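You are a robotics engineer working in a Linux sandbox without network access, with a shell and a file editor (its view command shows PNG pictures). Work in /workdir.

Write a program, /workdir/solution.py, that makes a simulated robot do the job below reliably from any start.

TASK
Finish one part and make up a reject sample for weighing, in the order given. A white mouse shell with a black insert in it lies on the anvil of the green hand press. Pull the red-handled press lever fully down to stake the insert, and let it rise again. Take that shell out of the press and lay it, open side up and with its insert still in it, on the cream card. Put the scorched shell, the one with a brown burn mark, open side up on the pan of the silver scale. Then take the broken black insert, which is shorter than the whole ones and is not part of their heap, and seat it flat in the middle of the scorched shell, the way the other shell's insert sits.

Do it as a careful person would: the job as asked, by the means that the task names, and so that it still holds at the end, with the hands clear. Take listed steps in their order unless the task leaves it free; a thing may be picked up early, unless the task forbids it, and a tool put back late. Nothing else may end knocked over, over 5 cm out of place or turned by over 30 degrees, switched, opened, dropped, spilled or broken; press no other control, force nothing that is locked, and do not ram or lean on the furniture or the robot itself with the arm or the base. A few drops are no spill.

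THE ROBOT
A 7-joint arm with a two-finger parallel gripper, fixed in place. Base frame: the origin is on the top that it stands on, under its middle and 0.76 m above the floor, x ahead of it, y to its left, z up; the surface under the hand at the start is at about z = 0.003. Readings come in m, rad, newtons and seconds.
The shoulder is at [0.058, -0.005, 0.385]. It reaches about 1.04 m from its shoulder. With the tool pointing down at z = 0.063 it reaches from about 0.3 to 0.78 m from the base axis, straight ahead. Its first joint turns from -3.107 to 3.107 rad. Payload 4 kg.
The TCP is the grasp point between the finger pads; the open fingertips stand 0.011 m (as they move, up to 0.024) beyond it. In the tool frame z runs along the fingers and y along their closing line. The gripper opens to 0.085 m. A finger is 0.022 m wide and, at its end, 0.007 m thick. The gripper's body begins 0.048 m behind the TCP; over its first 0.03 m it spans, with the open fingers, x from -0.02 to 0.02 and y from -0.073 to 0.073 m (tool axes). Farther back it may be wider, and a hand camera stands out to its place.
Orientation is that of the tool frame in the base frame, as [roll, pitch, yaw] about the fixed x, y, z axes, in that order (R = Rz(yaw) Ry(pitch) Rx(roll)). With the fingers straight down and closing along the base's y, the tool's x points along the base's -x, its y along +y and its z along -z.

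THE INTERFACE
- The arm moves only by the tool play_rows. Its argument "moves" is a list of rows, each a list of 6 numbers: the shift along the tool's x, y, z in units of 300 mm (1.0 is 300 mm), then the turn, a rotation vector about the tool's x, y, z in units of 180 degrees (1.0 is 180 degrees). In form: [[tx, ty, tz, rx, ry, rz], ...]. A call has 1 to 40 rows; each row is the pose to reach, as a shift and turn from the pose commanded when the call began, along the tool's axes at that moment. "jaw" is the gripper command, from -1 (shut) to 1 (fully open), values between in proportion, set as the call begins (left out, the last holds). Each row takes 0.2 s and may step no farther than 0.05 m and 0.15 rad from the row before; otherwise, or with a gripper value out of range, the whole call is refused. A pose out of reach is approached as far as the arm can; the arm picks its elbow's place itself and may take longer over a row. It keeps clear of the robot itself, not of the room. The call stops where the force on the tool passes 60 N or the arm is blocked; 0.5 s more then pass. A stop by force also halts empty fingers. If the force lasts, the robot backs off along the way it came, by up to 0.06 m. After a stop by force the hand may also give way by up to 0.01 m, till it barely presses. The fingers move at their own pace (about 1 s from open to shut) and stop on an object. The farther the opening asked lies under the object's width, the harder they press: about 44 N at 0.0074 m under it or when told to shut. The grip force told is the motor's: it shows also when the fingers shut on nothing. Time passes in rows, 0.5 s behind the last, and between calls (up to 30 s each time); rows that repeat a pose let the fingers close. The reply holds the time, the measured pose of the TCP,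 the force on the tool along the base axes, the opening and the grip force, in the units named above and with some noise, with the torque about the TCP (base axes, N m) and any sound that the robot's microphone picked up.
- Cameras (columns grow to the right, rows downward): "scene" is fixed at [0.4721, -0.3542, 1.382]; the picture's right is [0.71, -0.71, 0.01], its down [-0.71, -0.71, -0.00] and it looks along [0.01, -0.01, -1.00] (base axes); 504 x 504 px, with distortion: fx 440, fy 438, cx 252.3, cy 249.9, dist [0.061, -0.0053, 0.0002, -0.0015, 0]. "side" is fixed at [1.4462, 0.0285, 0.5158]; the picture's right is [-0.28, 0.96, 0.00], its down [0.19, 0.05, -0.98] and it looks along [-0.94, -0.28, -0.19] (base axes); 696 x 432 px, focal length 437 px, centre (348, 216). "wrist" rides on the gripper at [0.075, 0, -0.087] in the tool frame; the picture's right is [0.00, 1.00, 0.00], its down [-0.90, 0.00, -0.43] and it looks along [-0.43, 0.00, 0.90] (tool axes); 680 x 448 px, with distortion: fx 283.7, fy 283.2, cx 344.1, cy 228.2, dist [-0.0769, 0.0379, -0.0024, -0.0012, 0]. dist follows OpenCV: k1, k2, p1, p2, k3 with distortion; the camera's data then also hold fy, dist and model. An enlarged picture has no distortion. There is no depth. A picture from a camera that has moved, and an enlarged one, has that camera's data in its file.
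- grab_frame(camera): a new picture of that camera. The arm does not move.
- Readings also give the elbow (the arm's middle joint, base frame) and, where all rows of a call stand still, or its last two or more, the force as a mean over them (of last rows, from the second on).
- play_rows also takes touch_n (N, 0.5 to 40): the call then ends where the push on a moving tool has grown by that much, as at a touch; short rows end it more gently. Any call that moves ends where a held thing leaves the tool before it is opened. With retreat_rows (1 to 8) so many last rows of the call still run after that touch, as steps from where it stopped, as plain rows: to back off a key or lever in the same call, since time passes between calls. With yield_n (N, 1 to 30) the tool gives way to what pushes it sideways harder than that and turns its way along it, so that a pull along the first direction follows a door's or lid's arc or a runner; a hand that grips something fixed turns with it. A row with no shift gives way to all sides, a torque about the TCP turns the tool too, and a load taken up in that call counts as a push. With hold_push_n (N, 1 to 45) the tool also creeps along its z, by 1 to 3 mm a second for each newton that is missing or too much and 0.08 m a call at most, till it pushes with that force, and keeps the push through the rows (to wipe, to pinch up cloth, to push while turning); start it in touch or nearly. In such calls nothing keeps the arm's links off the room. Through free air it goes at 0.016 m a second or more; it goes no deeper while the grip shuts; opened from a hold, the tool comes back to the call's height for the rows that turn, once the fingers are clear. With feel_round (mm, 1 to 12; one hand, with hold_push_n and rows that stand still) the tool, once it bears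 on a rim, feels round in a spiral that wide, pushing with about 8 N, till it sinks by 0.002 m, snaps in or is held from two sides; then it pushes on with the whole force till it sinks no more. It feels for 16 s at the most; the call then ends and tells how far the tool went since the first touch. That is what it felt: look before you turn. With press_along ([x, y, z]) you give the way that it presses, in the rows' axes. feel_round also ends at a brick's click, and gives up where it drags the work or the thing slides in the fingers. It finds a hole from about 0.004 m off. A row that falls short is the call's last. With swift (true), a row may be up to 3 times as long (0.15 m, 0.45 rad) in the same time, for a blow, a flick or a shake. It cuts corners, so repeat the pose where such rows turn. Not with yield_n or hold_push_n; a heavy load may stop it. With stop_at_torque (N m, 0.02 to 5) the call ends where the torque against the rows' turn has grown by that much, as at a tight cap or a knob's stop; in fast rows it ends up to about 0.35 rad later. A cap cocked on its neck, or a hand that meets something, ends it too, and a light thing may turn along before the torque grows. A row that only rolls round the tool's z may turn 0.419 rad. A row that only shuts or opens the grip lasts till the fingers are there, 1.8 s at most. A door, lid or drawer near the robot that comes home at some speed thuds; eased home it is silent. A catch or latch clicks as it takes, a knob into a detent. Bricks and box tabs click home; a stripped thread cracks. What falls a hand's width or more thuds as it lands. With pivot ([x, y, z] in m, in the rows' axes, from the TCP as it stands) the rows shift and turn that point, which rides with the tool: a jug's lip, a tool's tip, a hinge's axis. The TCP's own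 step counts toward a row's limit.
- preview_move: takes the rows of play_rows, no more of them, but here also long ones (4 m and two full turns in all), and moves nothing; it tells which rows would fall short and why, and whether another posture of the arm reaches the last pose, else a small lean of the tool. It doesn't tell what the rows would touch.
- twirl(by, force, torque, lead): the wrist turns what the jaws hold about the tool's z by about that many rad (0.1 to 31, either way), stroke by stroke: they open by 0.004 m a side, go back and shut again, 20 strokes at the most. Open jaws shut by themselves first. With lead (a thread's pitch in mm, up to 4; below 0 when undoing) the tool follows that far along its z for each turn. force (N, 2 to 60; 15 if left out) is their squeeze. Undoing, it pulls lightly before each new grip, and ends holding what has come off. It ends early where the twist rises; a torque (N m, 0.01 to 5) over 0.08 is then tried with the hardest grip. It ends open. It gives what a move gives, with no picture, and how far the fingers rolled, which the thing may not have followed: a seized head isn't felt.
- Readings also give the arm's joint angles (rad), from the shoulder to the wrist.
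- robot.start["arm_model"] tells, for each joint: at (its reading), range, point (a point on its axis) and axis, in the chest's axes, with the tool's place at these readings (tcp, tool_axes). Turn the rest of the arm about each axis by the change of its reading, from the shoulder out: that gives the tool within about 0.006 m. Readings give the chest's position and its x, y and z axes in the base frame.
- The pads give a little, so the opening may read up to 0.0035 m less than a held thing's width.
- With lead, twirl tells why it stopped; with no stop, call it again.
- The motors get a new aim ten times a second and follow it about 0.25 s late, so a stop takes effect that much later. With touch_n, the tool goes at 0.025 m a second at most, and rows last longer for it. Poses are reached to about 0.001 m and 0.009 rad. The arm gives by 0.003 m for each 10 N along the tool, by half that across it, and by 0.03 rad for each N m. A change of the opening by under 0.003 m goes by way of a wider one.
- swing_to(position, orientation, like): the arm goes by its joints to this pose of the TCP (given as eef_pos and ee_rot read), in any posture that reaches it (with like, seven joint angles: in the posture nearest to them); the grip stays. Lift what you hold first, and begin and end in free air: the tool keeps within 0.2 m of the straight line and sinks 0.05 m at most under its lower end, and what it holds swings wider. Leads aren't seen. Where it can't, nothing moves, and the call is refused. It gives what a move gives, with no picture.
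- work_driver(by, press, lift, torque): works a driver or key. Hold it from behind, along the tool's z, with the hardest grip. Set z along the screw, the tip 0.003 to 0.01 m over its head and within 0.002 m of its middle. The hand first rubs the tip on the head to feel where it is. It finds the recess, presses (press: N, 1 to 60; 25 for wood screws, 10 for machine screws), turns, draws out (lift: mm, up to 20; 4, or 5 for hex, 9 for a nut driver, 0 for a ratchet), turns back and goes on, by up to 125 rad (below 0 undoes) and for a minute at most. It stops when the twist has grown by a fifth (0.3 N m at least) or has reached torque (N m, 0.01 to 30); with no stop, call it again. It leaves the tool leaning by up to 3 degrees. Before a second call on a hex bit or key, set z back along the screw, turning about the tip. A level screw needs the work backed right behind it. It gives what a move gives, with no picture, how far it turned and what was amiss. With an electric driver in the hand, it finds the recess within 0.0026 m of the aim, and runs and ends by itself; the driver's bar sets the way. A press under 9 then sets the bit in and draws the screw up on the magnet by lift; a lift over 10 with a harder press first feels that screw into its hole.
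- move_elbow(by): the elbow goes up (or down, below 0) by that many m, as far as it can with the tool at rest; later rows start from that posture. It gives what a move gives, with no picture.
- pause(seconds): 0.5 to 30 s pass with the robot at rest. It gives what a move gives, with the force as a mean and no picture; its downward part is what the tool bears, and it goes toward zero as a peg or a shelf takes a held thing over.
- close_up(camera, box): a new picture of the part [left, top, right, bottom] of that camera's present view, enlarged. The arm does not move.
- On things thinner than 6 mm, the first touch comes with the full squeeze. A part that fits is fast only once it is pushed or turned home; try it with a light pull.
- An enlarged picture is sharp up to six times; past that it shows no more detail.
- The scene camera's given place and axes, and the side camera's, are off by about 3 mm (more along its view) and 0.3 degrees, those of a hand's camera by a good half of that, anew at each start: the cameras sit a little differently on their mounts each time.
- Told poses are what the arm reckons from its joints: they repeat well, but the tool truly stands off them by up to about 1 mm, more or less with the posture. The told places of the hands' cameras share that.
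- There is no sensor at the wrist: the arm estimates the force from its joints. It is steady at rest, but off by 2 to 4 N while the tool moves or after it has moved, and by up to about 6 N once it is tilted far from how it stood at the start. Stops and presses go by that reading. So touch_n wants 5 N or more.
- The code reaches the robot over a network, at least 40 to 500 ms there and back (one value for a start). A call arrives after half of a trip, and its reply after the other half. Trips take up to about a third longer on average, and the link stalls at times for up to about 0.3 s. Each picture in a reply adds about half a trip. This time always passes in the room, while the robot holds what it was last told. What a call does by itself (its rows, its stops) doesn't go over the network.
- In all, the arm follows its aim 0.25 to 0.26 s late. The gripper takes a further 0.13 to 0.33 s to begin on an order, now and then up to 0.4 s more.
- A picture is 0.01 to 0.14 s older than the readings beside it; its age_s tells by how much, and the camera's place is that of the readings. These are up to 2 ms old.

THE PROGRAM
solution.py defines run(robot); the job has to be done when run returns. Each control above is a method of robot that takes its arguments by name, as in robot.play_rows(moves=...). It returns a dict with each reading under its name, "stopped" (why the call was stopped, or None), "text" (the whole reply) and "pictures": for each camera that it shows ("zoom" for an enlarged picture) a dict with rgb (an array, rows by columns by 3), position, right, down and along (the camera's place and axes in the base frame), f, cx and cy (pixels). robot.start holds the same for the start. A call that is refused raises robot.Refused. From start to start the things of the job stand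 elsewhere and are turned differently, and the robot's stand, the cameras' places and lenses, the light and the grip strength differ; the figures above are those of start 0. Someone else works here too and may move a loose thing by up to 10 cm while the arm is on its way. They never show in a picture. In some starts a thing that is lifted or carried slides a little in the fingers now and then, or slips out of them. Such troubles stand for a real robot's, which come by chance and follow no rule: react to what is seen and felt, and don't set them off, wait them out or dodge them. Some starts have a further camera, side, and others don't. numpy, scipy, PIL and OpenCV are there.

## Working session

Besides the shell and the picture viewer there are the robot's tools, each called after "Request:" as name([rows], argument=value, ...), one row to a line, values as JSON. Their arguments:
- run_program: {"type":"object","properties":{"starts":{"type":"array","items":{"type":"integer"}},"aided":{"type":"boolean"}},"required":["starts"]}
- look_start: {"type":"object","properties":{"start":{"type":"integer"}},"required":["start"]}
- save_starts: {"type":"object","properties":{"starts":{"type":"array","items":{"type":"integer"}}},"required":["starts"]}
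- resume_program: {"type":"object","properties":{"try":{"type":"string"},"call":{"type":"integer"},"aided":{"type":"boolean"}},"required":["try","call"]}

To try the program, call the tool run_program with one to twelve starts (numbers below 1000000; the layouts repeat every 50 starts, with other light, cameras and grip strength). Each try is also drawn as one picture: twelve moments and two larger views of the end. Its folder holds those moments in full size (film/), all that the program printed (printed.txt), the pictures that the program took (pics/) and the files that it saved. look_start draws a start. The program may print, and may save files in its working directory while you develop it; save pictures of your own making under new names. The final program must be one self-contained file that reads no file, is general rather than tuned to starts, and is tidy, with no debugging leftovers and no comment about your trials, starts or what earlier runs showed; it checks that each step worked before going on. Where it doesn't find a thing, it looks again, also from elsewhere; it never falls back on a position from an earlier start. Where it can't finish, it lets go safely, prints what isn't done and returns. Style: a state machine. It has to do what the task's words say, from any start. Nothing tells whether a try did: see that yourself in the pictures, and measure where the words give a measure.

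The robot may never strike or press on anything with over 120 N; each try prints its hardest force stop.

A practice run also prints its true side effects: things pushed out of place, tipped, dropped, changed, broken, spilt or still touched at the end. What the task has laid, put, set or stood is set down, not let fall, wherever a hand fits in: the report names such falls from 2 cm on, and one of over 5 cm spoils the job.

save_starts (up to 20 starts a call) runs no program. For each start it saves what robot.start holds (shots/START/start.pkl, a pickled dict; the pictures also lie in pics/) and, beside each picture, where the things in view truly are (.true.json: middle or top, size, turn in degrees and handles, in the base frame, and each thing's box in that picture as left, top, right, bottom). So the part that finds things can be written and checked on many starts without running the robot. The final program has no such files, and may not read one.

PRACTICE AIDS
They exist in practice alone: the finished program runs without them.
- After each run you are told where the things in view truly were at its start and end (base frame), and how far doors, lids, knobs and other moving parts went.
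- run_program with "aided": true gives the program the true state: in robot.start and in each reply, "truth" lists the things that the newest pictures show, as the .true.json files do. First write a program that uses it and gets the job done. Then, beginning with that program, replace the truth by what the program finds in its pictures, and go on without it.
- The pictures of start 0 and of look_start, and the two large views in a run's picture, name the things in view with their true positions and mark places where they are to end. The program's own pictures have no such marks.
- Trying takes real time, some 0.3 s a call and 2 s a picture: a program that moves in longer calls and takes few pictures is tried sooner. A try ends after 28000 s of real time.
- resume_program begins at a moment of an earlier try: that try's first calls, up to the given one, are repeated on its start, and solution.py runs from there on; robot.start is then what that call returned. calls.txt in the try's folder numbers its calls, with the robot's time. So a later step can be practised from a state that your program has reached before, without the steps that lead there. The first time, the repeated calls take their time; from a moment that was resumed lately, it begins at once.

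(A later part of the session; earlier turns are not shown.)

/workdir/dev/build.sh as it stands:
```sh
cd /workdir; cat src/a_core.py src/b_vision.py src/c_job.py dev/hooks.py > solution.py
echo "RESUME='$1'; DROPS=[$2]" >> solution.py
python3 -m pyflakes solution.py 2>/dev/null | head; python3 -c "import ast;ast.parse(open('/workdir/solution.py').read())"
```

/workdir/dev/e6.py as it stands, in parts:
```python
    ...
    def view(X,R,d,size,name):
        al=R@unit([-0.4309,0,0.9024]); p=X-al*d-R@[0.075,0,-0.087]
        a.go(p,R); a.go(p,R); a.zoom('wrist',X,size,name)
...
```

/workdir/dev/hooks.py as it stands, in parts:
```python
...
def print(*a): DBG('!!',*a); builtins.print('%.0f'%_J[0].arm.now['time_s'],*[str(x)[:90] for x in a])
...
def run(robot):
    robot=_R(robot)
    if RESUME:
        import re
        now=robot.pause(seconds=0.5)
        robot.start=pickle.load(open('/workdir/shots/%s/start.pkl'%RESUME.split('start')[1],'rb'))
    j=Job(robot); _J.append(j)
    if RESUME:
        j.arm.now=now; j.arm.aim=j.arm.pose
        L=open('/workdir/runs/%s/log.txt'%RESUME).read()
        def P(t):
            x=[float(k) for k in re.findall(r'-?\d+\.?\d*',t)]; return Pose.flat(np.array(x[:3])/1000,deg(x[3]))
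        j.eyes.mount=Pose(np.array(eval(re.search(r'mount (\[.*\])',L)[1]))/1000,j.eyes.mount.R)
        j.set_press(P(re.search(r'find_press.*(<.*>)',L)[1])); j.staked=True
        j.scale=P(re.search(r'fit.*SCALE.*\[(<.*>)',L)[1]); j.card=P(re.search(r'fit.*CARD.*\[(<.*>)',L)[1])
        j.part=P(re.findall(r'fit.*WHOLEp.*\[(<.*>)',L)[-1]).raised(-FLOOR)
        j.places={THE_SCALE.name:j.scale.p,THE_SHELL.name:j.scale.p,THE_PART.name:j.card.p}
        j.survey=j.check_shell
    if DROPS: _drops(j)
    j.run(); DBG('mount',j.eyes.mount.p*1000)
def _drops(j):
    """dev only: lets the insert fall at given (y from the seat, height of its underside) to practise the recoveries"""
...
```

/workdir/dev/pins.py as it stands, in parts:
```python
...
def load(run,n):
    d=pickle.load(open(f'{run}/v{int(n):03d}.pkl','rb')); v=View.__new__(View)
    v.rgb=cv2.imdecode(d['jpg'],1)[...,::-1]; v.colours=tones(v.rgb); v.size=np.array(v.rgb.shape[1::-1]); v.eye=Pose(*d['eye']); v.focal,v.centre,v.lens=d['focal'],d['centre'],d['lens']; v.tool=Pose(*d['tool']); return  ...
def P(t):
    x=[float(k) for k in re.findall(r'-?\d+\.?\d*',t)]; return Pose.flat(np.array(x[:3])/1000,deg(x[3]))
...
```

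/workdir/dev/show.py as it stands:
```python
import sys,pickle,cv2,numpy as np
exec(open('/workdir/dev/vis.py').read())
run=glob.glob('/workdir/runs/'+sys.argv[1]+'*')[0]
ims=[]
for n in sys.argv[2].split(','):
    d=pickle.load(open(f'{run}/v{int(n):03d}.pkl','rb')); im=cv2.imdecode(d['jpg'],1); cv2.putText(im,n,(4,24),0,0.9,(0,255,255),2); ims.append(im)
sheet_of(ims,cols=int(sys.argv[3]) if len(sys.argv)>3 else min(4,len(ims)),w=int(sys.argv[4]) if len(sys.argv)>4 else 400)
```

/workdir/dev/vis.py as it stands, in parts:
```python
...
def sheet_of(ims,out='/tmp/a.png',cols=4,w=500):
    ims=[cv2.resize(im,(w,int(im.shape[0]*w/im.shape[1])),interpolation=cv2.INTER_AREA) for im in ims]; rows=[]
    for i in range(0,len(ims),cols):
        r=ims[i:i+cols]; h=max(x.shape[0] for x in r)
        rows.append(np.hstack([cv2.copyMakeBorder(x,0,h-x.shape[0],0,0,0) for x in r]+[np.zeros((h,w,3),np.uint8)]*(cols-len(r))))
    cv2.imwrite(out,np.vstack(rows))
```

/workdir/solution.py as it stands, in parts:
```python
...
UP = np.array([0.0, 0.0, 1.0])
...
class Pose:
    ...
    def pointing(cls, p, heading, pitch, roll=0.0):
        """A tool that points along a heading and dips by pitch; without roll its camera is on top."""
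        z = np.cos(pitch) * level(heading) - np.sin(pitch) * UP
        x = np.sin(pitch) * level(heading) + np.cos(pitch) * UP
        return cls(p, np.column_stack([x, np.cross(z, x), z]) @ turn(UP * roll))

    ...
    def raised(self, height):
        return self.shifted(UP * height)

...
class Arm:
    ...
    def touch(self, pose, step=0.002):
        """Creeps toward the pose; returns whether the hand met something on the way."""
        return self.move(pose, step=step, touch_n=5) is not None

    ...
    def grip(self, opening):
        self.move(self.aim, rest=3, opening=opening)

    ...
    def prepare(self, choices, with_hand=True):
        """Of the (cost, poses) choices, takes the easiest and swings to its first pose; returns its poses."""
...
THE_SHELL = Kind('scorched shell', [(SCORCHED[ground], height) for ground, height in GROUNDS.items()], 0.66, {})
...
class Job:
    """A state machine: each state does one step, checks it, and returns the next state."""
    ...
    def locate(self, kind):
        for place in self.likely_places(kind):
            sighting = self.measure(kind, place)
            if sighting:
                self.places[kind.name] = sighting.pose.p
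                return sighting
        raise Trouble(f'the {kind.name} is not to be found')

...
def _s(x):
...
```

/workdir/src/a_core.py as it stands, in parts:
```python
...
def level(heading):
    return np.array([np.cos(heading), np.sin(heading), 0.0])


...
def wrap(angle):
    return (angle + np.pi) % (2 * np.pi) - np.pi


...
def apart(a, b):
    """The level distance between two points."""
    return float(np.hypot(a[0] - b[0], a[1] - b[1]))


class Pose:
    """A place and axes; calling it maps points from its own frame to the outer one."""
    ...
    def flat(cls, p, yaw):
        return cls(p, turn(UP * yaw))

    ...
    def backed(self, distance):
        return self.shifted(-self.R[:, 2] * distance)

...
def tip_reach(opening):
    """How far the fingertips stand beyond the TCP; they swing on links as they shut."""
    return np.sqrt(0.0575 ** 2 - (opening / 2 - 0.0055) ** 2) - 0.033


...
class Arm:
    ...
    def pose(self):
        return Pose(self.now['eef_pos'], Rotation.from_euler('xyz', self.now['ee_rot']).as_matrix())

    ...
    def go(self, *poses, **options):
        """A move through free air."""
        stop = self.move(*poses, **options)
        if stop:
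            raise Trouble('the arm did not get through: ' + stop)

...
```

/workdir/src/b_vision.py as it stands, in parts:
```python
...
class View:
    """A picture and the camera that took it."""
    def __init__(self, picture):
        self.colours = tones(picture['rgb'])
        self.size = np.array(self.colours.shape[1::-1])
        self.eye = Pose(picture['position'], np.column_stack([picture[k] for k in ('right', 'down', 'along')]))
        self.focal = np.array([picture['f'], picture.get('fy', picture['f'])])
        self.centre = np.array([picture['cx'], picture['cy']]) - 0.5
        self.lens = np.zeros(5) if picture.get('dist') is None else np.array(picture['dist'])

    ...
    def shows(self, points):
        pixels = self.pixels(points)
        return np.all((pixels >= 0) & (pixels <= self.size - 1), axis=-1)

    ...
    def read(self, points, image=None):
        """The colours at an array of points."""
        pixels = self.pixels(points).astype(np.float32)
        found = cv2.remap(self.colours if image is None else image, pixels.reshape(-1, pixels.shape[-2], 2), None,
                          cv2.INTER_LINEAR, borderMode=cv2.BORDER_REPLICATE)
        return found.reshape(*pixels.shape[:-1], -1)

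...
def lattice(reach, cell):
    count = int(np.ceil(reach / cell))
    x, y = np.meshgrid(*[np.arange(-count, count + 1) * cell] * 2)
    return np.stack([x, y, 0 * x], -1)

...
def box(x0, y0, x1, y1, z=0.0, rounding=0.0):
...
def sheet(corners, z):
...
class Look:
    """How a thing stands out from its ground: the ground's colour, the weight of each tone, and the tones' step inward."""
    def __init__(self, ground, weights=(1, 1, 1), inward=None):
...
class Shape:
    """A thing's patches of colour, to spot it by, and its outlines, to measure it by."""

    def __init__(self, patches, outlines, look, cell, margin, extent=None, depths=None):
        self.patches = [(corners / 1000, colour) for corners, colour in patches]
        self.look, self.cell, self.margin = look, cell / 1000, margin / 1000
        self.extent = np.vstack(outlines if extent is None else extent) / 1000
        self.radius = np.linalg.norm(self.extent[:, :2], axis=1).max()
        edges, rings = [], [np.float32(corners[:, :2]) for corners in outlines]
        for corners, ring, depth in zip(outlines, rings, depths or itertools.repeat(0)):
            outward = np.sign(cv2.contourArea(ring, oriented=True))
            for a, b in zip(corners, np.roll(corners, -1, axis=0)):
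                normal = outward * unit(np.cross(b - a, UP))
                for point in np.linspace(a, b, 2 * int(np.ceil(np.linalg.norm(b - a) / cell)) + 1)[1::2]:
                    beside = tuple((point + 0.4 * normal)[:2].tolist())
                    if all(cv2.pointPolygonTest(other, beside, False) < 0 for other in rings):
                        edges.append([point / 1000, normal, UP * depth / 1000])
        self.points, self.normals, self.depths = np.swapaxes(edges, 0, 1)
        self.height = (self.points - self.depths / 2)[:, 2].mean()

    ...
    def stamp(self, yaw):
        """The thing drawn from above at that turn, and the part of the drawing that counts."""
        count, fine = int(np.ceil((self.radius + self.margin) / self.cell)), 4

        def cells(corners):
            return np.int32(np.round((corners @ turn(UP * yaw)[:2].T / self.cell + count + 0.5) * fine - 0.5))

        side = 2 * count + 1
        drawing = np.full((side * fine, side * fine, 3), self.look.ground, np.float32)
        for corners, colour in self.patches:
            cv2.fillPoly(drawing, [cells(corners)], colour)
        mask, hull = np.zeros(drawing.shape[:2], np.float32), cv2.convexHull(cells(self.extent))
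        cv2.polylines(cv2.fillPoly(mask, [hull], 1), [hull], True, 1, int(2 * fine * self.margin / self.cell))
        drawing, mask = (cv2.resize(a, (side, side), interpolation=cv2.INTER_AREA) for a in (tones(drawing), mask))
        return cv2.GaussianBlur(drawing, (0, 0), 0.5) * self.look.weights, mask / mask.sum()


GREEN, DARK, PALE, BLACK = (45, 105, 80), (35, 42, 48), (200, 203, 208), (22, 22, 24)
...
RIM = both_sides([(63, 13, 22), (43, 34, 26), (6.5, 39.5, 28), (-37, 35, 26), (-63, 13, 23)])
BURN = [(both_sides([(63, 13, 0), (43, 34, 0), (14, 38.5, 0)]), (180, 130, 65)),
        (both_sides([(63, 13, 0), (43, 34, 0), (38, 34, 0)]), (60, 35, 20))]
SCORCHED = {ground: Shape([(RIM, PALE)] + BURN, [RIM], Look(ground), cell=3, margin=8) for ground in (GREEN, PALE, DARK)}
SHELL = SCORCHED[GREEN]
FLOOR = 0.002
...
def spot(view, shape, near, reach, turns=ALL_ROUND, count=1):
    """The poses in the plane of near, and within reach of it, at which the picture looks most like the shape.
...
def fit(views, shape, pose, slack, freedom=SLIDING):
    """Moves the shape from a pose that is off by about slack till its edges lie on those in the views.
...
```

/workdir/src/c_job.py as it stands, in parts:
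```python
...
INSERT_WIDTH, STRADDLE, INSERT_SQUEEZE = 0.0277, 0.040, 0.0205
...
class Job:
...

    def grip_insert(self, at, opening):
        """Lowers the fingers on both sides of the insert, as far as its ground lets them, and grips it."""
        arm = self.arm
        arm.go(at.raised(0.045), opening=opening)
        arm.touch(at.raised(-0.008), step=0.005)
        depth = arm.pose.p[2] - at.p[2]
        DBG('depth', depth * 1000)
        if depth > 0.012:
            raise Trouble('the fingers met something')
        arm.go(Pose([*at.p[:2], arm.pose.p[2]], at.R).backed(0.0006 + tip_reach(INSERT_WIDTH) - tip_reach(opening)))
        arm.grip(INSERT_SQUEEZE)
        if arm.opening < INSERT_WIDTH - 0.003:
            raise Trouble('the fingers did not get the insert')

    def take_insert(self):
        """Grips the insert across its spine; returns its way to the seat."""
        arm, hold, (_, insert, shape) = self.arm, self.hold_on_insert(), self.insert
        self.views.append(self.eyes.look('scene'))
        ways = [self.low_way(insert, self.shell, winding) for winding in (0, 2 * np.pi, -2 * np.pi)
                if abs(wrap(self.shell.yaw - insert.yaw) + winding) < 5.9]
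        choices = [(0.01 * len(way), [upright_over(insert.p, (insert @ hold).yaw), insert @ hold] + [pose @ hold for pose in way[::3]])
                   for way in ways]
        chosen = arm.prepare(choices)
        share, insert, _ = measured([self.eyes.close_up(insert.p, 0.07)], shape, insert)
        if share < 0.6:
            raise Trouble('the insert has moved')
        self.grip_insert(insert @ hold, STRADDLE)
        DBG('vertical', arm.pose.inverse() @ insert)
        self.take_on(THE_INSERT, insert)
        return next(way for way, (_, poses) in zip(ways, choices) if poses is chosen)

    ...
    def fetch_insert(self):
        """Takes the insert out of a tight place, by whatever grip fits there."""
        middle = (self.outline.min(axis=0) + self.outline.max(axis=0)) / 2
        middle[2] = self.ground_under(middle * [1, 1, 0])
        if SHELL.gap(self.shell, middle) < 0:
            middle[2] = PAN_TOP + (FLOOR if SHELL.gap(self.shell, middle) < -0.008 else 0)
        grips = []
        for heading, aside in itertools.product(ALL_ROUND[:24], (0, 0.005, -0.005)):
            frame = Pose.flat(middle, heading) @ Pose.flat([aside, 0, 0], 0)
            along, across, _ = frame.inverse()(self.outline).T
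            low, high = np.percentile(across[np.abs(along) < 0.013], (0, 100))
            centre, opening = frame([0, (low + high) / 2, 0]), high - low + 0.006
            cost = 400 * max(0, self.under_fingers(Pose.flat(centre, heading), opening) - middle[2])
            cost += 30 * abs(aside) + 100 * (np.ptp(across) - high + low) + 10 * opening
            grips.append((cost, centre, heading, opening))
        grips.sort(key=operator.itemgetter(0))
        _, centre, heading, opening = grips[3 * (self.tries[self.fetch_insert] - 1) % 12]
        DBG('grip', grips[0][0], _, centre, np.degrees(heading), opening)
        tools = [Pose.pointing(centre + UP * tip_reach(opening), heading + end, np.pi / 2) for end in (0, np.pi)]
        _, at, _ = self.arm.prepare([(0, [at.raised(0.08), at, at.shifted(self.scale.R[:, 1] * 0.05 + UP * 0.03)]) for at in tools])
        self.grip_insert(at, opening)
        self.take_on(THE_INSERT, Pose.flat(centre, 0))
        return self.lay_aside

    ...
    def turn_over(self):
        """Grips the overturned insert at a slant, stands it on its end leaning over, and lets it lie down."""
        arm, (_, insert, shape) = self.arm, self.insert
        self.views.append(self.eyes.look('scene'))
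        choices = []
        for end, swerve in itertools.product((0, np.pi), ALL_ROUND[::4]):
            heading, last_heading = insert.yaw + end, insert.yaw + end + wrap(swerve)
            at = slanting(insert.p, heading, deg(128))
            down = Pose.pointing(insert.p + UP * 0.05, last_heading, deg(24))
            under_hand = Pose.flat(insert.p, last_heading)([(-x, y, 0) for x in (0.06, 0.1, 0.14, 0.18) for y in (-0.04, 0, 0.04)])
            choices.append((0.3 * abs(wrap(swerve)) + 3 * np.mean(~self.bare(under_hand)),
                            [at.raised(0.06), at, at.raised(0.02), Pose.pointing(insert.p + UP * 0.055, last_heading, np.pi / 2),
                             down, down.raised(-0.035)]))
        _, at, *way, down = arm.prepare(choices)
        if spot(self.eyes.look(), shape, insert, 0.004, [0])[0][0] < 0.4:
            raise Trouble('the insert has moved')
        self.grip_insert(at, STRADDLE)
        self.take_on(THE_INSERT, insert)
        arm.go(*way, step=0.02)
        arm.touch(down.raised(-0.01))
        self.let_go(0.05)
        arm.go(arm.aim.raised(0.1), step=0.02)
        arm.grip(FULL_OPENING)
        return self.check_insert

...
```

Request:
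resume_program(try="021_start12", call=176, aided=true)

```text
start 12: the program ran to its end; ended at 487 s after 100 calls; force stops 0; side effects: none; picture: runs/022_start12/film.png
truly, at the start (base frame, m): press lever middle [0.642, -0.661, 0.364], turned to -0.0 degrees (shut 0.0, open 110.0); mouse shell middle [0.572, -0.63, 0.129], turned -49.0 degrees; batch card middle [0.367, -0.453, 0.003], turned 132.0 degrees; scorched mouse shell middle [0.656, -0.235, 0.014], turned 144.0 degrees; bench scale pan top [0.529, -0.334, 0.021], turned -45.0 degrees; broken button insert middle [0.585, 0.038, 0.002], turned -127.0 degrees; mouse shell seat top [0.656, -0.235, 0.002], turned 144.0 degrees
truly, at the end (base frame, m): press lever middle [0.642, -0.661, 0.364], turned to -0.0 degrees (shut 0.0, open 110.0); mouse shell middle [0.372, -0.452, 0.018], turned -46.0 degrees; batch card middle [0.369, -0.453, 0.003], turned 132.0 degrees; scorched mouse shell middle [0.533, -0.336, 0.035], turned 136.0 degrees; bench scale pan top [0.529, -0.334, 0.021], turned -45.0 degrees; broken button insert middle [0.538, -0.34, 0.025], turned 137.0 degrees; mouse shell seat top [0.533, -0.336, 0.023], turned 136.0 degrees; button insert middle [0.375, -0.259, 0.034], turned -145.0 degrees; button insert middle [0.38, -0.272, 0.03], turned -126.0 degrees; button insert middle [0.364, -0.279, 0.024], turned 72.0 degrees; button insert middle [0.384, -0.259, 0.023], turned -120.0 degrees; button insert middle [0.299, -0.335, 0.026], turned -131.0 degrees; button insert middle [0.304, -0.334, 0.022], turned 105.0 degrees; button insert middle [0.355, -0.291, 0.014], turned -127.0 degrees; button insert middle [0.389, -0.252, 0.02], turned -11.0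 degrees; button insert middle [0.392, -0.27, 0.015], turned -115.0 degrees
truly, parts that move: press lever turns from 0 (shut) to 110 (open) degrees: -0 at the start, -0 to 105.3 on the way, -0 at the end; press ram slides from 0 (shut) to 31 (open) mm: 0 at the start, 0 to 29.3 on the way, 0 at the end; bench scale tare button slides from 0 (shut) to 2 (open) mm: -0 at the start, -0 to -0 on the way, -0 at the end
368 fetch_insert: the fingers did not get the insert
402 lay_aside: it slipped out of the fingers
487 Done.
```

```bash
cd /workdir; cat > dev/brief.sh <<'E'
# brief.sh RUN [from-pattern]
r=$(ls -d /workdir/runs/$1* | head -1)
awk "/${2:-==}/{f=1} f" $r/log.txt | grep -E "==|!!|TRUE insert|inside|patch|grip |depth|in hand|probe|still_there|card_shows" | awk '/TRUE/{k=$4 $5 $6 $7; if(k==p) next; p=k; sub(/tool.*/,"")} {print}' | sed 's/  */ /g' | cut -c1-130
E
sh dev/brief.sh 022
```

```text
 330 == check_shell
 334 TRUE insert <533.2 -334.9 28.0 y139.0 t0.0> 12 
 342 == check_insert
 351 still_there scorched shell <533.3 -334.2 21.0 y134.7 t0.0> -> True
 355 inside 0.9613 True <-0.8 0.1 2.5 y3.2 t9.9>
 355 == fetch_insert
 355 grip 1.237 1.237 [0.5394, -0.3375, 0.023] 37.5 0.04568
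 365 depth 2.777
 368 !! fetch_insert: the fingers did not get the insert
 368 == stand_clear
 373 == check_insert
 379 TRUE insert <536.2 -337.0 28.0 y140.0 t0.0> 11 
 379 still_there scorched shell <533.3 -334.2 21.0 y134.7 t0.0> -> True
 383 inside 0.9595 True <-3.9 -0.4 3.0 y5.1 t12.3>
 383 == fetch_insert
 383 grip 2.053 2.952 [0.5393, -0.3426, 0.023] 45 0.04606
 394 depth 2.137
 396 == lay_aside
 402 !! lay_aside: it slipped out of the fingers
 402 == stand_clear
 406 == check_insert
 413 TRUE insert <606.0 -210.1 2.0 y129.0 t0.0> 0 
 413 still_there scorched shell <533.3 -334.2 21.0 y134.7 t0.0> -> True
 414 patch 59
 430 == seat_insert
 446 depth -0.1417
 453 TRUE insert <579.5 -284.6 56.0 y136.0 t0.0> 0 
 453 still_there scorched shell <532.8 -335.9 21.0 y136.3 t0.0> -> True
 459 TRUE insert <532.5 -335.6 37.0 y136.0 t0.0> 0 
 459 in hand <0.0 0.1 24.1 y-179.4 t0.5> 0.7202 0.4725
 463 probe [0.0, 0.0, 0.0] <-0.7 -0.2 2.5 y-0.2 t0.3> 0.0496
 468 == check_insert
 471 TRUE insert <533.4 -335.7 25.0 y137.0 t0.0> 0 
 471 still_there scorched shell <532.8 -335.9 21.0 y136.3 t0.0> -> True
 475 inside 0.9736 True <-0.4 -0.5 -0.3 y0.7 t1.9>
 475 == review
 481 card_shows view23 -> True
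 482 still_there finished part <371.9 -451.9 6.0 y-47.0 t0.0> -> True
 483 still_there scorched shell <532.8 -335.9 21.0 y136.3 t0.0> -> True
 483 == stand_clear
 487 !! Done.
```

```bash
cd /workdir; python3 - <<'E'
s=open('src/c_job.py').read()
s=s.replace("def grip_insert(self, at, opening):","def grip_insert(self, at, opening, lift):")
s=s.replace("arm.go(Pose([*at.p[:2], arm.pose.p[2]], at.R).backed(0.0006 + tip_reach(INSERT_WIDTH) - tip_reach(opening)))","arm.go(Pose([*at.p[:2], arm.pose.p[2] + lift], at.R))")
s=s.replace("self.grip_insert(insert @ hold, STRADDLE)","self.grip_insert(insert @ hold, STRADDLE, 0.0015)")
s=s.replace("self.grip_insert(at, opening)","self.grip_insert(at, opening, 0)")
s=s.replace("self.grip_insert(at, STRADDLE)","self.grip_insert(at, STRADDLE, 0.0008)")
s=s.replace("high - low + 0.006","high - low + 0.005")
open('src/c_job.py','w').write(s)
h=open('dev/hooks.py').read()
h=h.replace("    if DROPS: _drops(j)\n","    if DROPS: _drops(j); globals()['MOST_TRIES']=14+2*len(DROPS)\n")
open('dev/hooks.py','w').write(h)
E
sh dev/build.sh 021_start8 "(0,0),(25,0),(45,0),(62,0),(100,0)"; grep -n "== check_shell" runs/021_start8/log.txt; grep -n " 14[0-9]\.\| 15[0-3]\." runs/021_start8/calls.txt
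```

```text
86: 122 == check_shell
113: 156 == check_shell
70:70 140.9 s pause
71:71 141.1 s grab_frame
72:72 143.5 s play_rows
73:73 145.4 s play_rows
74:74 148.7 s play_rows
75:75 150.8 s play_rows
76:76 152.7 s play_rows
```

Request:
resume_program(try="021_start8", call=78, aided=true)

```text
start 8: the program ran to its end; ended at 3080 s after 1299 calls; force stops 0; side effects: none; picture: runs/023_start8/film.png
truly, at the start (base frame, m): press lever middle [0.642, -0.661, 0.364], turned to -0.0 degrees (shut 0.0, open 110.0); mouse shell middle [0.572, -0.63, 0.129], turned -49.0 degrees; batch card middle [0.389, -0.488, 0.003], turned -45.0 degrees; scorched mouse shell middle [0.665, -0.212, 0.014], turned -45.0 degrees; bench scale pan top [0.529, -0.334, 0.021], turned -45.0 degrees; broken button insert middle [0.561, -0.13, 0.002], turned 86.0 degrees; mouse shell seat top [0.665, -0.212, 0.002], turned -45.0 degrees
truly, at the end (base frame, m): press lever middle [0.642, -0.661, 0.364], turned to -0.0 degrees (shut 0.0, open 110.0); mouse shell middle [0.39, -0.488, 0.018], turned -45.0 degrees; batch card middle [0.389, -0.488, 0.003], turned -45.0 degrees; scorched mouse shell middle [0.532, -0.338, 0.035], turned -41.0 degrees; bench scale pan top [0.529, -0.334, 0.021], turned -45.0 degrees; broken button insert middle [0.53, -0.335, 0.029], turned -4.0 degrees; mouse shell seat top [0.532, -0.338, 0.023], turned -41.0 degrees; button insert middle [0.375, -0.259, 0.034], turned -145.0 degrees; button insert middle [0.38, -0.272, 0.03], turned -126.0 degrees; button insert middle [0.384, -0.259, 0.023], turned -120.0 degrees; button insert middle [0.364, -0.279, 0.024], turned 72.0 degrees; button insert middle [0.389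, -0.252, 0.02], turned -11.0 degrees; button insert middle [0.392, -0.27, 0.015], turned -115.0 degrees; button insert middle [0.403, -0.185, 0.026], turned 64.0 degrees; button insert middle [0.447, -0.216, 0.016], turned -156.0 degrees; button insert middle [0.405, -0.159, 0.033], turned -33.0 degrees
truly, parts that move: press lever turns from 0 (shut) to 110 (open) degrees: -0 at the start, -0 to 105.1 on the way, -0 at the end; press ram slides from 0 (shut) to 31 (open) mm: 0 at the start, 0 to 29.2 on the way, 0 at the end; bench scale tare button slides from 0 (shut) to 2 (open) mm: -0 at the start, -0 to -0 on the way, -0 at the end
252 seat_insert: TEST DROP 0 0
279 fetch_insert: the fingers did not get the insert
405 check_shell: the scorched shell is not to be found
527 check_shell: the scorched shell is not to be found
648 check_shell: the scorched shell is not to be found
768 check_shell: the scorched shell is not to be found
888 check_shell: the scorched shell is not to be found
1006 check_shell: the scorched shell is not to be found
1124 check_shell: the scorched shell is not to be found
1244 check_shell: the scorched shell is not to be found
1364 check_shell: the scorched shell is not to be found
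1485 check_shell: the scorched shell is not to be found
1604 check_shell: the scorched shell is not to be found
1724 check_shell: the scorched shell is not to be found
1846 check_shell: the scorched shell is not to be found
1966 check_shell: the scorched shell is not to be found
2093 check_shell: the scorched shell is not to be found
2217 check_shell: the scorched shell is not to be found
2337 check_shell: the scorched shell is not to be found
2454 check_shell: the scorched shell is not to be found
2573 check_shell: the scorched shell is not to be found
2697 check_shell: the scorched shell is not to be found
2822 check_shell: the scorched shell is not to be found
2943 check_shell: the scorched shell is not to be found
3068 check_shell: the scorched shell is not to be found
3080 Not done: seating the broken insert, the last check
```

```bash
cd /workdir; sh dev/brief.sh 023 | grep -v "still_there.*True\|stand_clear"
```

```text
 157 == check_shell
 161 TRUE insert <561.4 -123.7 2.0 y86.0 t0.0> 0 
 170 == check_insert
 180 patch 7
 219 == seat_insert
 236 depth 0.6583
 252 !! seat_insert: TEST DROP 0 0
 257 == check_insert
 261 TRUE insert <531.8 -331.4 28.0 y-22.0 t0.0> 14 
 265 inside 0.9771 True <0.2 6.0 4.1 y21.7 t14.9>
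 265 == fetch_insert
 265 grip 0.4365 0.4365 [0.5289, -0.3327, 0.023] 45 0.04365
 276 depth 3.366
 279 !! fetch_insert: the fingers did not get the insert
 285 == check_insert
 291 TRUE insert <536.3 -335.4 29.0 y-4.0 t0.0> 10 
 291 still_there scorched shell <529.9 -336.0 21.0 y-44.0 t0.0> -> False
 291 == check_shell
 405 !! check_shell: the scorched shell is not to be found
 413 == check_shell
 527 !! check_shell: the scorched shell is not to be found
 536 == check_shell
 648 !! check_shell: the scorched shell is not to be found
 656 == check_shell
 768 !! check_shell: the scorched shell is not to be found
 776 == check_shell
 888 !! check_shell: the scorched shell is not to be found
 895 == check_shell
1006 !! check_shell: the scorched shell is not to be found
1014 == check_shell
1124 !! check_shell: the scorched shell is not to be found
1132 == check_shell
1244 !! check_shell: the scorched shell is not to be found
1251 == check_shell
1364 !! check_shell: the scorched shell is not to be found
1372 == check_shell
1485 !! check_shell: the scorched shell is not to be found
1493 == check_shell
1604 !! check_shell: the scorched shell is not to be found
1611 == check_shell
1724 !! check_shell: the scorched shell is not to be found
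1732 == check_shell
1846 !! check_shell: the scorched shell is not to be found
1854 == check_shell
1966 !! check_shell: the scorched shell is not to be found
1974 == check_shell
2093 !! check_shell: the scorched shell is not to be found
2102 == check_shell
2217 !! check_shell: the scorched shell is not to be found
2225 == check_shell
2337 !! check_shell: the scorched shell is not to be found
2345 == check_shell
2454 !! check_shell: the scorched shell is not to be found
2462 == check_shell
2573 !! check_shell: the scorched shell is not to be found
2581 == check_shell
2697 !! check_shell: the scorched shell is not to be found
2706 == check_shell
2822 !! check_shell: the scorched shell is not to be found
2830 == check_shell
2943 !! check_shell: the scorched shell is not to be found
2951 == check_shell
3068 !! check_shell: the scorched shell is not to be found
3080 !! Not done: seating the broken insert, the last check
```

```bash
cd /workdir; sed -n '1,200p' runs/023_start8/log.txt | grep -E "sightings|spot.*SCORCHEDp|fit.*(SCALE|SCORCHED)" | sed 's/  */ /g' | cut -c1-170 | head -40
```

```text
 161 sightings view0 scale [0.5267, -0.3352, 0.021] 0.13 -> [(0.83 <531.7 -335.2 21.0 y-45.0 t0.0> SCALE)]
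 163 sightings view1 scale [0.5317, -0.3352, 0.021] 0.012 -> [(0.82 <531.7 -335.2 21.0 y-45.0 t0.0> SCALE)]
 163 fit [view1] SCALE <531.7 -335.2 21.0 y-45.0 t0.0> 0.006 -> [<528.5 -336.2 21.0 y-44.9 t0.0> 1]
 168 sightings view2 scorched shell [0.5267, -0.3352, 0.021] 0.13 -> [(0.69 <529.7 -332.2 21.0 y-52.5 t0.0> SCORCHEDp)]
 170 sightings view3 scorched shell [0.5297, -0.3322, 0.021] 0.012 -> [(0.68 <529.7 -332.2 21.0 y-52.5 t0.0> SCORCHEDp)]
 170 fit [view3] SCORCHEDp <529.7 -332.2 21.0 y-52.5 t0.0> 0.0036 -> [<527.0 -336.4 21.0 y-45.2 t0.0> 0.822]
 178 spot view4 SCORCHEDp [[0.5772 <531.3 -336.4 21.0 y-45.2 t0.0>]]
 185 sightings view8 broken insert [0.5285, -0.3362, 0.021] 0.15 -> [(0.60 <506.4 -344.0 21.0 y135.0 t0.0> BROKENp) (0.59 <506.4 -344.0 21.0 y-37.5 t0.0> OVERTURNEDp)]
 190 sightings view9 broken insert [0.5285, -0.6162, 0.021] 0.15 -> []
 195 sightings view10 broken insert [0.2485, -0.3362, 0.021] 0.15 -> []
 199 sightings view11 broken insert [0.8085, -0.3362, 0.021] 0.15 -> []
 204 sightings view12 broken insert [0.5285, -0.0562, 0.021] 0.15 -> [(0.75 <551.9 -127.7 0.0 y82.5 t0.0> BROKENg) (0.60 <551.9 -127.7 3.0 y82.5 t0.0> BROKENd) (0.60 <549
 215 sightings view14 broken insert [0.5519, -0.1277, 0.0] 0.13 -> [(0.73 <563.6 -123.8 0.0 y82.5 t0.0> BROKENg) (0.62 <562.3 -123.8 3.0 y90.0 t0.0> BROKENd) (0.57 <561.0
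 219 sightings view15 broken insert [0.5636, -0.1238, 0.0] 0.012 -> [(0.77 <563.6 -123.8 0.0 y82.5 t0.0> BROKENg) (0.67 <562.3 -123.8 3.0 y90.0 t0.0> BROKENd) (0.59 <561.
 261 spot view18 SCORCHEDp [[0.5567 <532.1 -338.0 21.0 y-44.0 t0.0>]]
 291 spot view21 SCORCHEDp [[0.4339 <532.1 -338.0 21.0 y-44.0 t0.0>]]
 296 sightings view22 scale [0.5285, -0.3362, 0.021] 0.13 -> [(0.84 <528.5 -336.2 21.0 y-45.0 t0.0> SCALE)]
 298 sightings view23 scale [0.5285, -0.3362, 0.021] 0.012 -> [(0.82 <528.5 -336.2 21.0 y-45.0 t0.0> SCALE)]
 298 fit [view23] SCALE <528.5 -336.2 21.0 y-45.0 t0.0> 0.006 -> [<528.7 -336.1 21.0 y-44.8 t0.0> 1]
 303 sightings view24 scorched shell [0.527, -0.3364, 0.021] 0.13 -> []
 305 sightings view25 scorched shell [0.527, -0.3364, 0.021] 0.6 -> []
 317 sightings view26 scorched shell [0.527, -0.3364, 0.021] 0.6 -> [(0.72 <521.0 -339.4 21.0 y-45.0 t0.0> SCORCHEDp)]
 328 sightings view27 scorched shell [0.521, -0.3394, 0.021] 0.13 -> []
 330 sightings view28 scorched shell [0.527, -0.3364, 0.021] 0.6 -> []
 342 sightings view29 scorched shell [0.527, -0.3364, 0.021] 0.6 -> [(0.71 <521.0 -339.4 21.0 y-45.0 t0.0> SCORCHEDp)]
 353 sightings view30 scorched shell [0.521, -0.3394, 0.021] 0.13 -> []
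 355 sightings view31 scorched shell [0.527, -0.3364, 0.021] 0.6 -> []
 367 sightings view32 scorched shell [0.527, -0.3364, 0.021] 0.6 -> [(0.72 <521.0 -339.4 21.0 y-45.0 t0.0> SCORCHEDp)]
 378 sightings view33 scorched shell [0.521, -0.3394, 0.021] 0.13 -> []
 380 sightings view34 scorched shell [0.527, -0.3364, 0.021] 0.6 -> []
 392 sightings view35 scorched shell [0.527, -0.3364, 0.021] 0.6 -> [(0.71 <521.0 -339.4 21.0 y-45.0 t0.0> SCORCHEDp)]
 403 sightings view36 scorched shell [0.521, -0.3394, 0.021] 0.13 -> []
 405 sightings view37 scorched shell [0.527, -0.3364, 0.021] 0.6 -> []
 417 sightings view38 scale [0.5287, -0.3361, 0.021] 0.13 -> [(0.83 <528.7 -336.1 21.0 y-45.0 t0.0> SCALE)]
```

```bash
cd /workdir; python3 dev/show.py 023_start8 3,18,21,24 4 380
```

```text
(no output)
```

View /tmp/a.png

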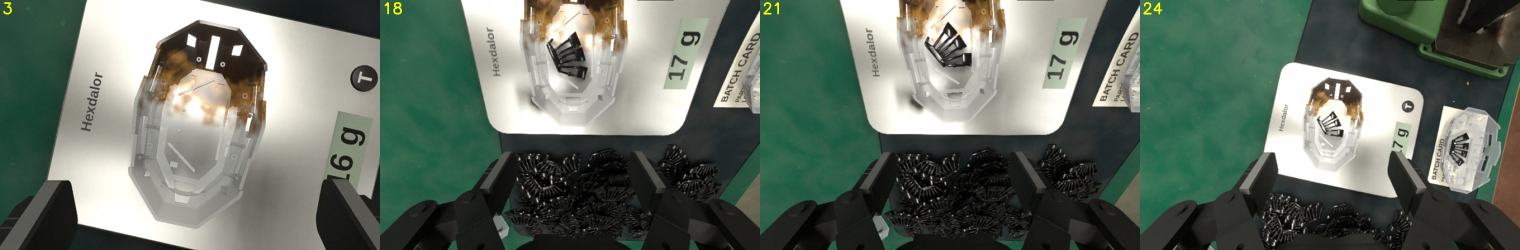

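```bash
cd /workdir; python3 - <<'E'
s=open('src/b_vision.py').read()
s=s.replace("def __init__(self, patches, outlines, look, cell, margin, extent=None, depths=None):","def __init__(self, patches, outlines, look, cell, margin, extent=None, depths=None, ignored=()):")
s=s.replace("        self.radius = np.linalg.norm(self.extent","        self.ignored = [corners / 1000 for corners in ignored]\n        self.radius = np.linalg.norm(self.extent")
s=s.replace("        drawing, mask = (cv2.resize(","        for corners in self.ignored:\n            cv2.fillPoly(mask, [cells(corners)], 0)\n        drawing, mask = (cv2.resize(")
open('src/b_vision.py','w').write(s)
E
cat > dev/shelltest.py <<'E'
import sys; args=sys.argv[1:]; sys.argv=sys.argv[:1]
exec(open('/workdir/dev/pins.py').read())
def cases():
    for run in sorted(glob.glob('/workdir/runs/02[0-3]_*')):
        L=open(run+'/log.txt').read().split('\n')[:260]; seen=0
        for i,l in enumerate(L):
            m=re.search(r'fit \[view(\d+)\] SCORCHEDp.*\[(<.*>)',l)
            if m: yield 'down',run,int(m[1])-1,P(m[2])
            m=re.search(r'spot view(\d+) SCORCHEDp \[\[([\d.]+) (<.* 21.0 .*>)',l)
            if m and seen<3 and not ('020_start0' in run and seen==0):
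                yield 'up',run,int(m[1]),P(m[3])
            if m: seen+=1
    for n in (24,27): yield 'down','/workdir/runs/023_start8',n,P('<532 -338 21 -41>')
C=[(k,r,load(r,n),p) for k,r,n,p in cases()]
E
cat > /tmp/t.py <<'E'
exec(open('/workdir/dev/shelltest.py').read())
FL=box(-36,-22,34,22)
for name,w,ign in [('old',(1,1,1),()),('ign',(1,1,1),[FL]),('ign w',(0.6,1.3,0.5),[FL]),('ign ww',(0.3,1.3,0.5),[FL]),('big',(0.6,1.3,.5),[box(-45,-27,34,27)])]:
    S=Shape([(RIM,PALE)]+BURN,[RIM],Look(PALE,w),cell=3,margin=8,ignored=ign); R=[]
    for k,r,v,p in C:
        if k!='down': continue
        f=spot(v,S,Pose.flat(p.p,0),0.13,count=4)
        good=[x for x in f if apart(x[1].p,p.p)<0.015]; bad=[x[0] for x in f if apart(x[1].p,p.p)>0.04]
        R.append([good[0][0] if good else 0,max(bad+[0]),apart(good[0][1].p,p.p)*1000 if good else 99,abs(np.degrees(wrap(good[0][1].yaw-p.yaw))) if good else 99])
    R=np.array(R); print(name,len(R),'true min %.2f med %.2f'%(R[:,0].min(),np.median(R[:,0])),'false max %.2f'%R[:,1].max(),'err max %.0f mm %.0f°'%(R[:,2].max(),R[:,3].max()))
rng=np.random.default_rng(1); T=[];F=[]
for k,r,v,p in C:
    if k!='up': continue
    def sh(p):
        q,s=fit([v],SHELL,p,0.003); return s/max(.3,v.shows(q(SHELL.points)).mean()),apart(q.p,p.p)*1000
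    T.append(sh(p)); F+=[sh(Pose.flat(p.p+level(rng.uniform(0,7))*rng.uniform(.03,.1),p.yaw+rng.normal()*.2)) for _ in range(4)]
T,F=np.array(T),np.array(F); print('true',np.round(np.sort(T[:,0]),2),'false top',np.round(np.sort(F[:,0])[-8:],2))
E
python3 /tmp/t.py
```

```text
old 18 true min 0.64 med 0.71 false max 0.59 err max 7 mm 14°
ign 18 true min 0.69 med 0.76 false max 0.61 err max 7 mm 15°
ign w 18 true min 0.66 med 0.73 false max 0.65 err max 7 mm 14°
ign ww 18 true min 0.64 med 0.71 false max 0.64 err max 7 mm 7°
big 18 true min 0.63 med 0.71 false max 0.64 err max 7 mm 15°
true [0.4  0.47 0.47 0.48 0.49 0.49 0.49 0.49 0.5  0.51 0.51 0.52 0.52 0.53
 0.63 0.73 0.73 0.73 0.73 0.74 0.74 0.74 0.75 0.75 0.75 0.76 0.76 0.76
 0.77 0.77 0.79] false top [0.63 0.65 0.65 0.67 0.68 0.68 0.69 0.7 ]
```

```bash
cd /workdir; cat > /tmp/t.py <<'E'
exec(open('/workdir/dev/shelltest.py').read())
ims=[]
for k,r,v,p in C:
    if k!='down': continue
    pts=p(lattice(0.075,0.0005)[50:-50]+[0,0,0.018]); ims.append(v.read(pts,np.float32(v.rgb))[...,::-1])
m=np.mean(ims,0)
m=cv2.resize(m,None,fx=2,fy=2)
for x in range(-60,61,20): cv2.line(m,(301+x*4,0),(301+x*4,8),(0,0,255),1); cv2.putText(m,str(x),(291+x*4,20),0,.4,(0,0,255))
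for y in range(-40,41,20): cv2.putText(m,str(y),(0,205+y*4),0,.4,(0,0,255))
sheet_of([np.uint8(i) for i in ims[:16:2]],cols=4,w=200); a=cv2.imread('/tmp/a.png')
cv2.imwrite('/tmp/a.png',np.hstack([np.uint8(m),cv2.copyMakeBorder(a,0,m.shape[0]-a.shape[0],0,0,0)]))
E
python3 /tmp/t.py
```

```text
(no output)
```

View /tmp/a.png

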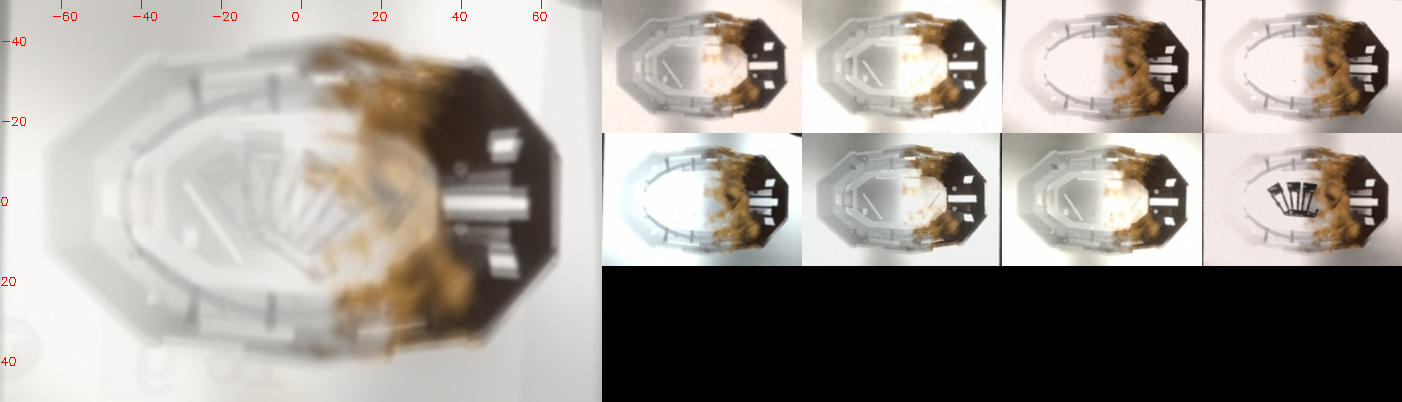

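```bash
cd /workdir; python3 - <<'E'
s=open('src/b_vision.py').read()
a=s.index("BURN = ["); b=s.index("SHELL = SCORCHED[GREEN]")
s=s[:a]+'''BURN = [(sheet([(4, -39), (43, -34), (63, -13), (63, 13), (43, 34), (14, 38), (10, 0)], 0), (165, 120, 65)),
        (sheet([(35, -35), (43, -34), (63, -13), (63, 13), (44, 33), (44, 20), (33, 5), (32, -20)], 0), (55, 38, 32))]
FLOOR_AND_SLOTS = [box(-36, -22, 33, 20), box(33, -4, 57, 4), box(47, -18, 56, -10), box(47, 10, 56, 18)]
SCORCHED = {ground: Shape([(RIM, (180, 182, 186))] + BURN, [RIM], Look(ground), cell=3, margin=8, ignored=FLOOR_AND_SLOTS)
            for ground in (GREEN, PALE, DARK)}
'''+s[b:]
open('src/b_vision.py','w').write(s)
E
cat > /tmp/t.py <<'E'
exec(open('/workdir/dev/shelltest.py').read())
S=SCORCHED[PALE]; R=[]
for k,r,v,p in C:
    if k!='down': continue
    f=spot(v,S,Pose.flat(p.p,0),0.13,count=4)
    good=[x for x in f if apart(x[1].p,p.p)<0.015]; bad=[x[0] for x in f if apart(x[1].p,p.p)>0.04]
    R.append([good[0][0] if good else 0,max(bad+[0]),apart(good[0][1].p,p.p)*1000 if good else 99,abs(np.degrees(wrap(good[0][1].yaw-p.yaw))) if good else 99])
R=np.array(R); print(len(R),'true min %.2f med %.2f'%(R[:,0].min(),np.median(R[:,0])),'false max %.2f'%R[:,1].max(),'err max %.0f mm %.0f°'%(R[:,2].max(),R[:,3].max()))
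out=[]
for n in range(0,40):
    st=pickle.load(open(f'/workdir/shots/{n}/start.pkl','rb')); v=View(st['pictures']['scene'])
    T=json.load(open(f'/workdir/shots/{n}/pics/000_scene.true.json')); T=T if isinstance(T,list) else T['things']
    t=[t for t in T if t['name']=='scorched mouse shell']
    if not t: continue
    c=np.array(t[0]['centre'])*[1,1,0]
    f=spot(v,SCORCHED[GREEN],Pose.flat(c,0),0.45,count=4)+spot(v,SCORCHED[PALE],Pose.flat(c+UP*.021,0),0.25,count=2)
    out.append([max([x[0] for x in f if apart(x[1].p,c)<.025]+[0]),max(x[0] for x in f if apart(x[1].p,c)>.05)])
out=np.array(out); print('scene',len(out),np.round(np.sort(out[:,0])[:5],2),np.round(np.sort(out[:,1])[-5:],2))
E
python3 /tmp/t.py
sh dev/build.sh 021_start8; cat >> solution.py <<'E'
def _probe(self):
    arm=self.arm; self.shell=self.locate(THE_SHELL).pose; sh=self.shell
    arm.prepare([(0,[Pose.pointing(sh([0,0,.1]),sh.yaw+np.pi/2,np.pi/2)])]); arm.grip(0)
    for x,y in [(0,-3),(-15,-3),(-20,-3),(-24,-3),(-28,-3),(-32,-3),(-38,-3),(15,-3),(20,-3),(24,-3),(28,-3),(32,-3),(38,-3),(0,-7),(0,-10),(0,-14),(-22,3),(22,3),(0,75)]:
        t=Pose.pointing(sh([x/1000,y/1000,tip_reach(0)]),sh.yaw+np.pi/2,np.pi/2)
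        if y>50: arm.go(arm.aim.raised(.04),t.raised(.05))
        arm.go(t.raised(.016)); arm.touch(t.raised(-.003)); builtins.print((x,y),'%.1f'%((arm.pose.p[2]-t.p[2])*1000),end='; '); arm.go(t.raised(.016))
    builtins.print(_s(sh),_s(self.locate(THE_SHELL).pose))
Job.check_shell=_probe
E
```

```text
18 true min 0.72 med 0.84 false max 0.54 err max 3 mm 4°
scene 40 [0.79 0.8  0.81 0.81 0.82] [0.57 0.59 0.59 0.59 0.64]
```

Request:
resume_program(try="021_start8", call=78)

```text
start 8: the program ran to its end; ended at 3423 s after 1605 calls; force stops 0; side effects: none; picture: runs/024_start8/film.png
truly, at the start (base frame, m): press lever middle [0.642, -0.661, 0.364], turned to -0.0 degrees (shut 0.0, open 110.0); mouse shell middle [0.572, -0.63, 0.129], turned -49.0 degrees; batch card middle [0.389, -0.488, 0.003], turned -45.0 degrees; scorched mouse shell middle [0.665, -0.212, 0.014], turned -45.0 degrees; bench scale pan top [0.529, -0.334, 0.021], turned -45.0 degrees; broken button insert middle [0.561, -0.13, 0.002], turned 86.0 degrees; mouse shell seat top [0.665, -0.212, 0.002], turned -45.0 degrees
truly, at the end (base frame, m): press lever middle [0.642, -0.661, 0.364], turned to -0.0 degrees (shut 0.0, open 110.0); mouse shell middle [0.39, -0.488, 0.018], turned -45.0 degrees; batch card middle [0.389, -0.488, 0.003], turned -45.0 degrees; scorched mouse shell middle [0.476, -0.403, 0.035], turned -36.0 degrees; bench scale pan top [0.529, -0.334, 0.021], turned -45.0 degrees; broken button insert middle [0.561, -0.13, 0.002], turned 86.0 degrees; mouse shell seat top [0.476, -0.403, 0.023], turned -36.0 degrees; button insert middle [0.375, -0.259, 0.034], turned -145.0 degrees; button insert middle [0.38, -0.272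, 0.03], turned -126.0 degrees; button insert middle [0.364, -0.279, 0.024], turned 72.0 degrees; button insert middle [0.384, -0.259, 0.023], turned -120.0 degrees; button insert middle [0.299, -0.335, 0.026], turned -131.0 degrees; button insert middle [0.304, -0.334, 0.022], turned 105.0 degrees; button insert middle [0.389, -0.252, 0.02], turned -11.0 degrees; button insert middle [0.355, -0.291, 0.014], turned -127.0 degrees; button insert middle [0.392, -0.27, 0.015], turned -115.0 degrees
truly, parts that move: press lever turns from 0 (shut) to 110 (open) degrees: -0 at the start, -0 to 105.1 on the way, -0 at the end; press ram slides from 0 (shut) to 31 (open) mm: 0 at the start, 0 to 29.2 on the way, 0 at the end; bench scale tare button slides from 0 (shut) to 2 (open) mm: -0 at the start, -0 to -0 on the way, -0 at the end
 5.1; (32, -3) 5.3; (38, -3) 5.0; (0, -7) 5.1; (0, -10) 4.9; (0, -14) 5.4; (-22, 3) 4.9; (22, 3) 5.1; (0, 75) 0.2; 1798 _probe: the scorched shell is not to be found
(0, -3) 2.3; (-15, -3) 2.1; (-20, -3) 4.9; (-24, -3) 5.0; (-28, -3) 5.2; (-32, -3) 5.5; (-38, -3) 5.6; (15, -3) 3.6; (20, -3) 5.0; (24, -3) 5.1; (28, -3) 5.1; (32, -3) 5.0; (38, -3) 5.4; (0, -7) 5.3; (0, -10) 5.1; (0, -14) 5.3; (-22, 3) 5.1; (22, 3) 5.1; (0, 75) -0.0; 2029 _probe: the scorched shell is not to be found
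(0, -3) 2.2; (-15, -3) 2.1; (-20, -3) 5.0; (-24, -3) 5.1; (-28, -3) 5.1; (-32, -3) 5.3; (-38, -3) 4.6; (15, -3) 2.1; (20, -3) 5.0; (24, -3) 5.1; (28, -3) 5.3; (32, -3) 5.2; (38, -3) 5.4; (0, -7) 5.1; (0, -10) 5.1; (0, -14) 5.6; (-22, 3) 5.1; (22, 3) 5.2; (0, 75) -0.0; 2263 _probe: the scorched shell is not to be found
(0, -3) 4.9; (-15, -3) 2.2; (-20, -3) 5.1; (-24, -3) 5.0; (-28, -3) 5.1; (-32, -3) 5.4; (-38, -3) 6.0; (15, -3) 2.2; (20, -3) 5.2; (24, -3) 5.2; (28, -3) 5.2; (32, -3) 5.2; (38, -3) 5.1; (0, -7) 5.2; (0, -10) 5.2; (0, -14) 5.5; (-22, 3) 5.2; (22, 3) 5.3; (0, 75) 0.1; 2495 _probe: the scorched shell is not to be found
(0, -3) 2.2; (-15, -3) 2.1; (-20, -3) 5.0; (-24, -3) 5.1; (-28, -3) 5.1; (-32, -3) 5.6; (-38, -3) 5.0; (15, -3) 2.2; (20, -3) 5.0; (24, -3) 5.0; (28, -3) 5.2; (32, -3) 5.3; (38, -3) 5.3; (0, -7) 5.1; (0, -10) 5.2; (0, -14) 5.4; (-22, 3) 5.1; (22, 3) 5.2; (0, 75) 0.1; 2722 _probe: the scorched shell is not to be found
(0, -3) 2.3; (-15, -3) 2.1; (-20, -3) 5.1; (-24, -3) 5.1; (-28, -3) 4.9; (-32, -3) 5.2; (-38, -3) 5.0; (15, -3) 2.3; (20, -3) 5.0; (24, -3) 5.1; (28, -3) 5.3; (32, -3) 5.1; (38, -3) 5.9; (0, -7) 5.1; (0, -10) 5.1; (0, -14) 5.9; (-22, 3) 5.0; (22, 3) 5.2; (0, 75) -0.1; 2950 _probe: the scorched shell is not to be found
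(0, -3) 2.2; (-15, -3) 2.1; (-20, -3) 5.1; (-24, -3) 5.3; (-28, -3) 5.0; (-32, -3) 5.2; (-38, -3) 5.0; (15, -3) 2.2; (20, -3) 5.2; (24, -3) 5.0; (28, -3) 5.2; (32, -3) 5.0; (38, -3) 5.9; (0, -7) 5.2; (0, -10) 5.5; (0, -14) 5.9; (-22, 3) 5.3; (22, 3) 5.2; (0, 75) -0.0; 3180 _probe: the scorched shell is not to be found
(0, -3) 2.2; (-15, -3) 2.4; (-20, -3) 5.0; (-24, -3) 5.1; (-28, -3) 5.2; (-32, -3) 5.2; (-38, -3) 5.0; (15, -3) 2.2; (20, -3) 5.1; (24, -3) 5.3; (28, -3) 5.4; (32, -3) 5.3; (38, -3) 5.8; (0, -7) 5.1; (0, -10) 5.1; (0, -14) 5.5; (-22, 3) 5.1; (22, 3) 5.1; (0, 75) -0.0; 3408 _probe: the scorched shell is not to be found
3422 Not done: staking the insert, laying the part on the card, putting the scorched shell on t
```

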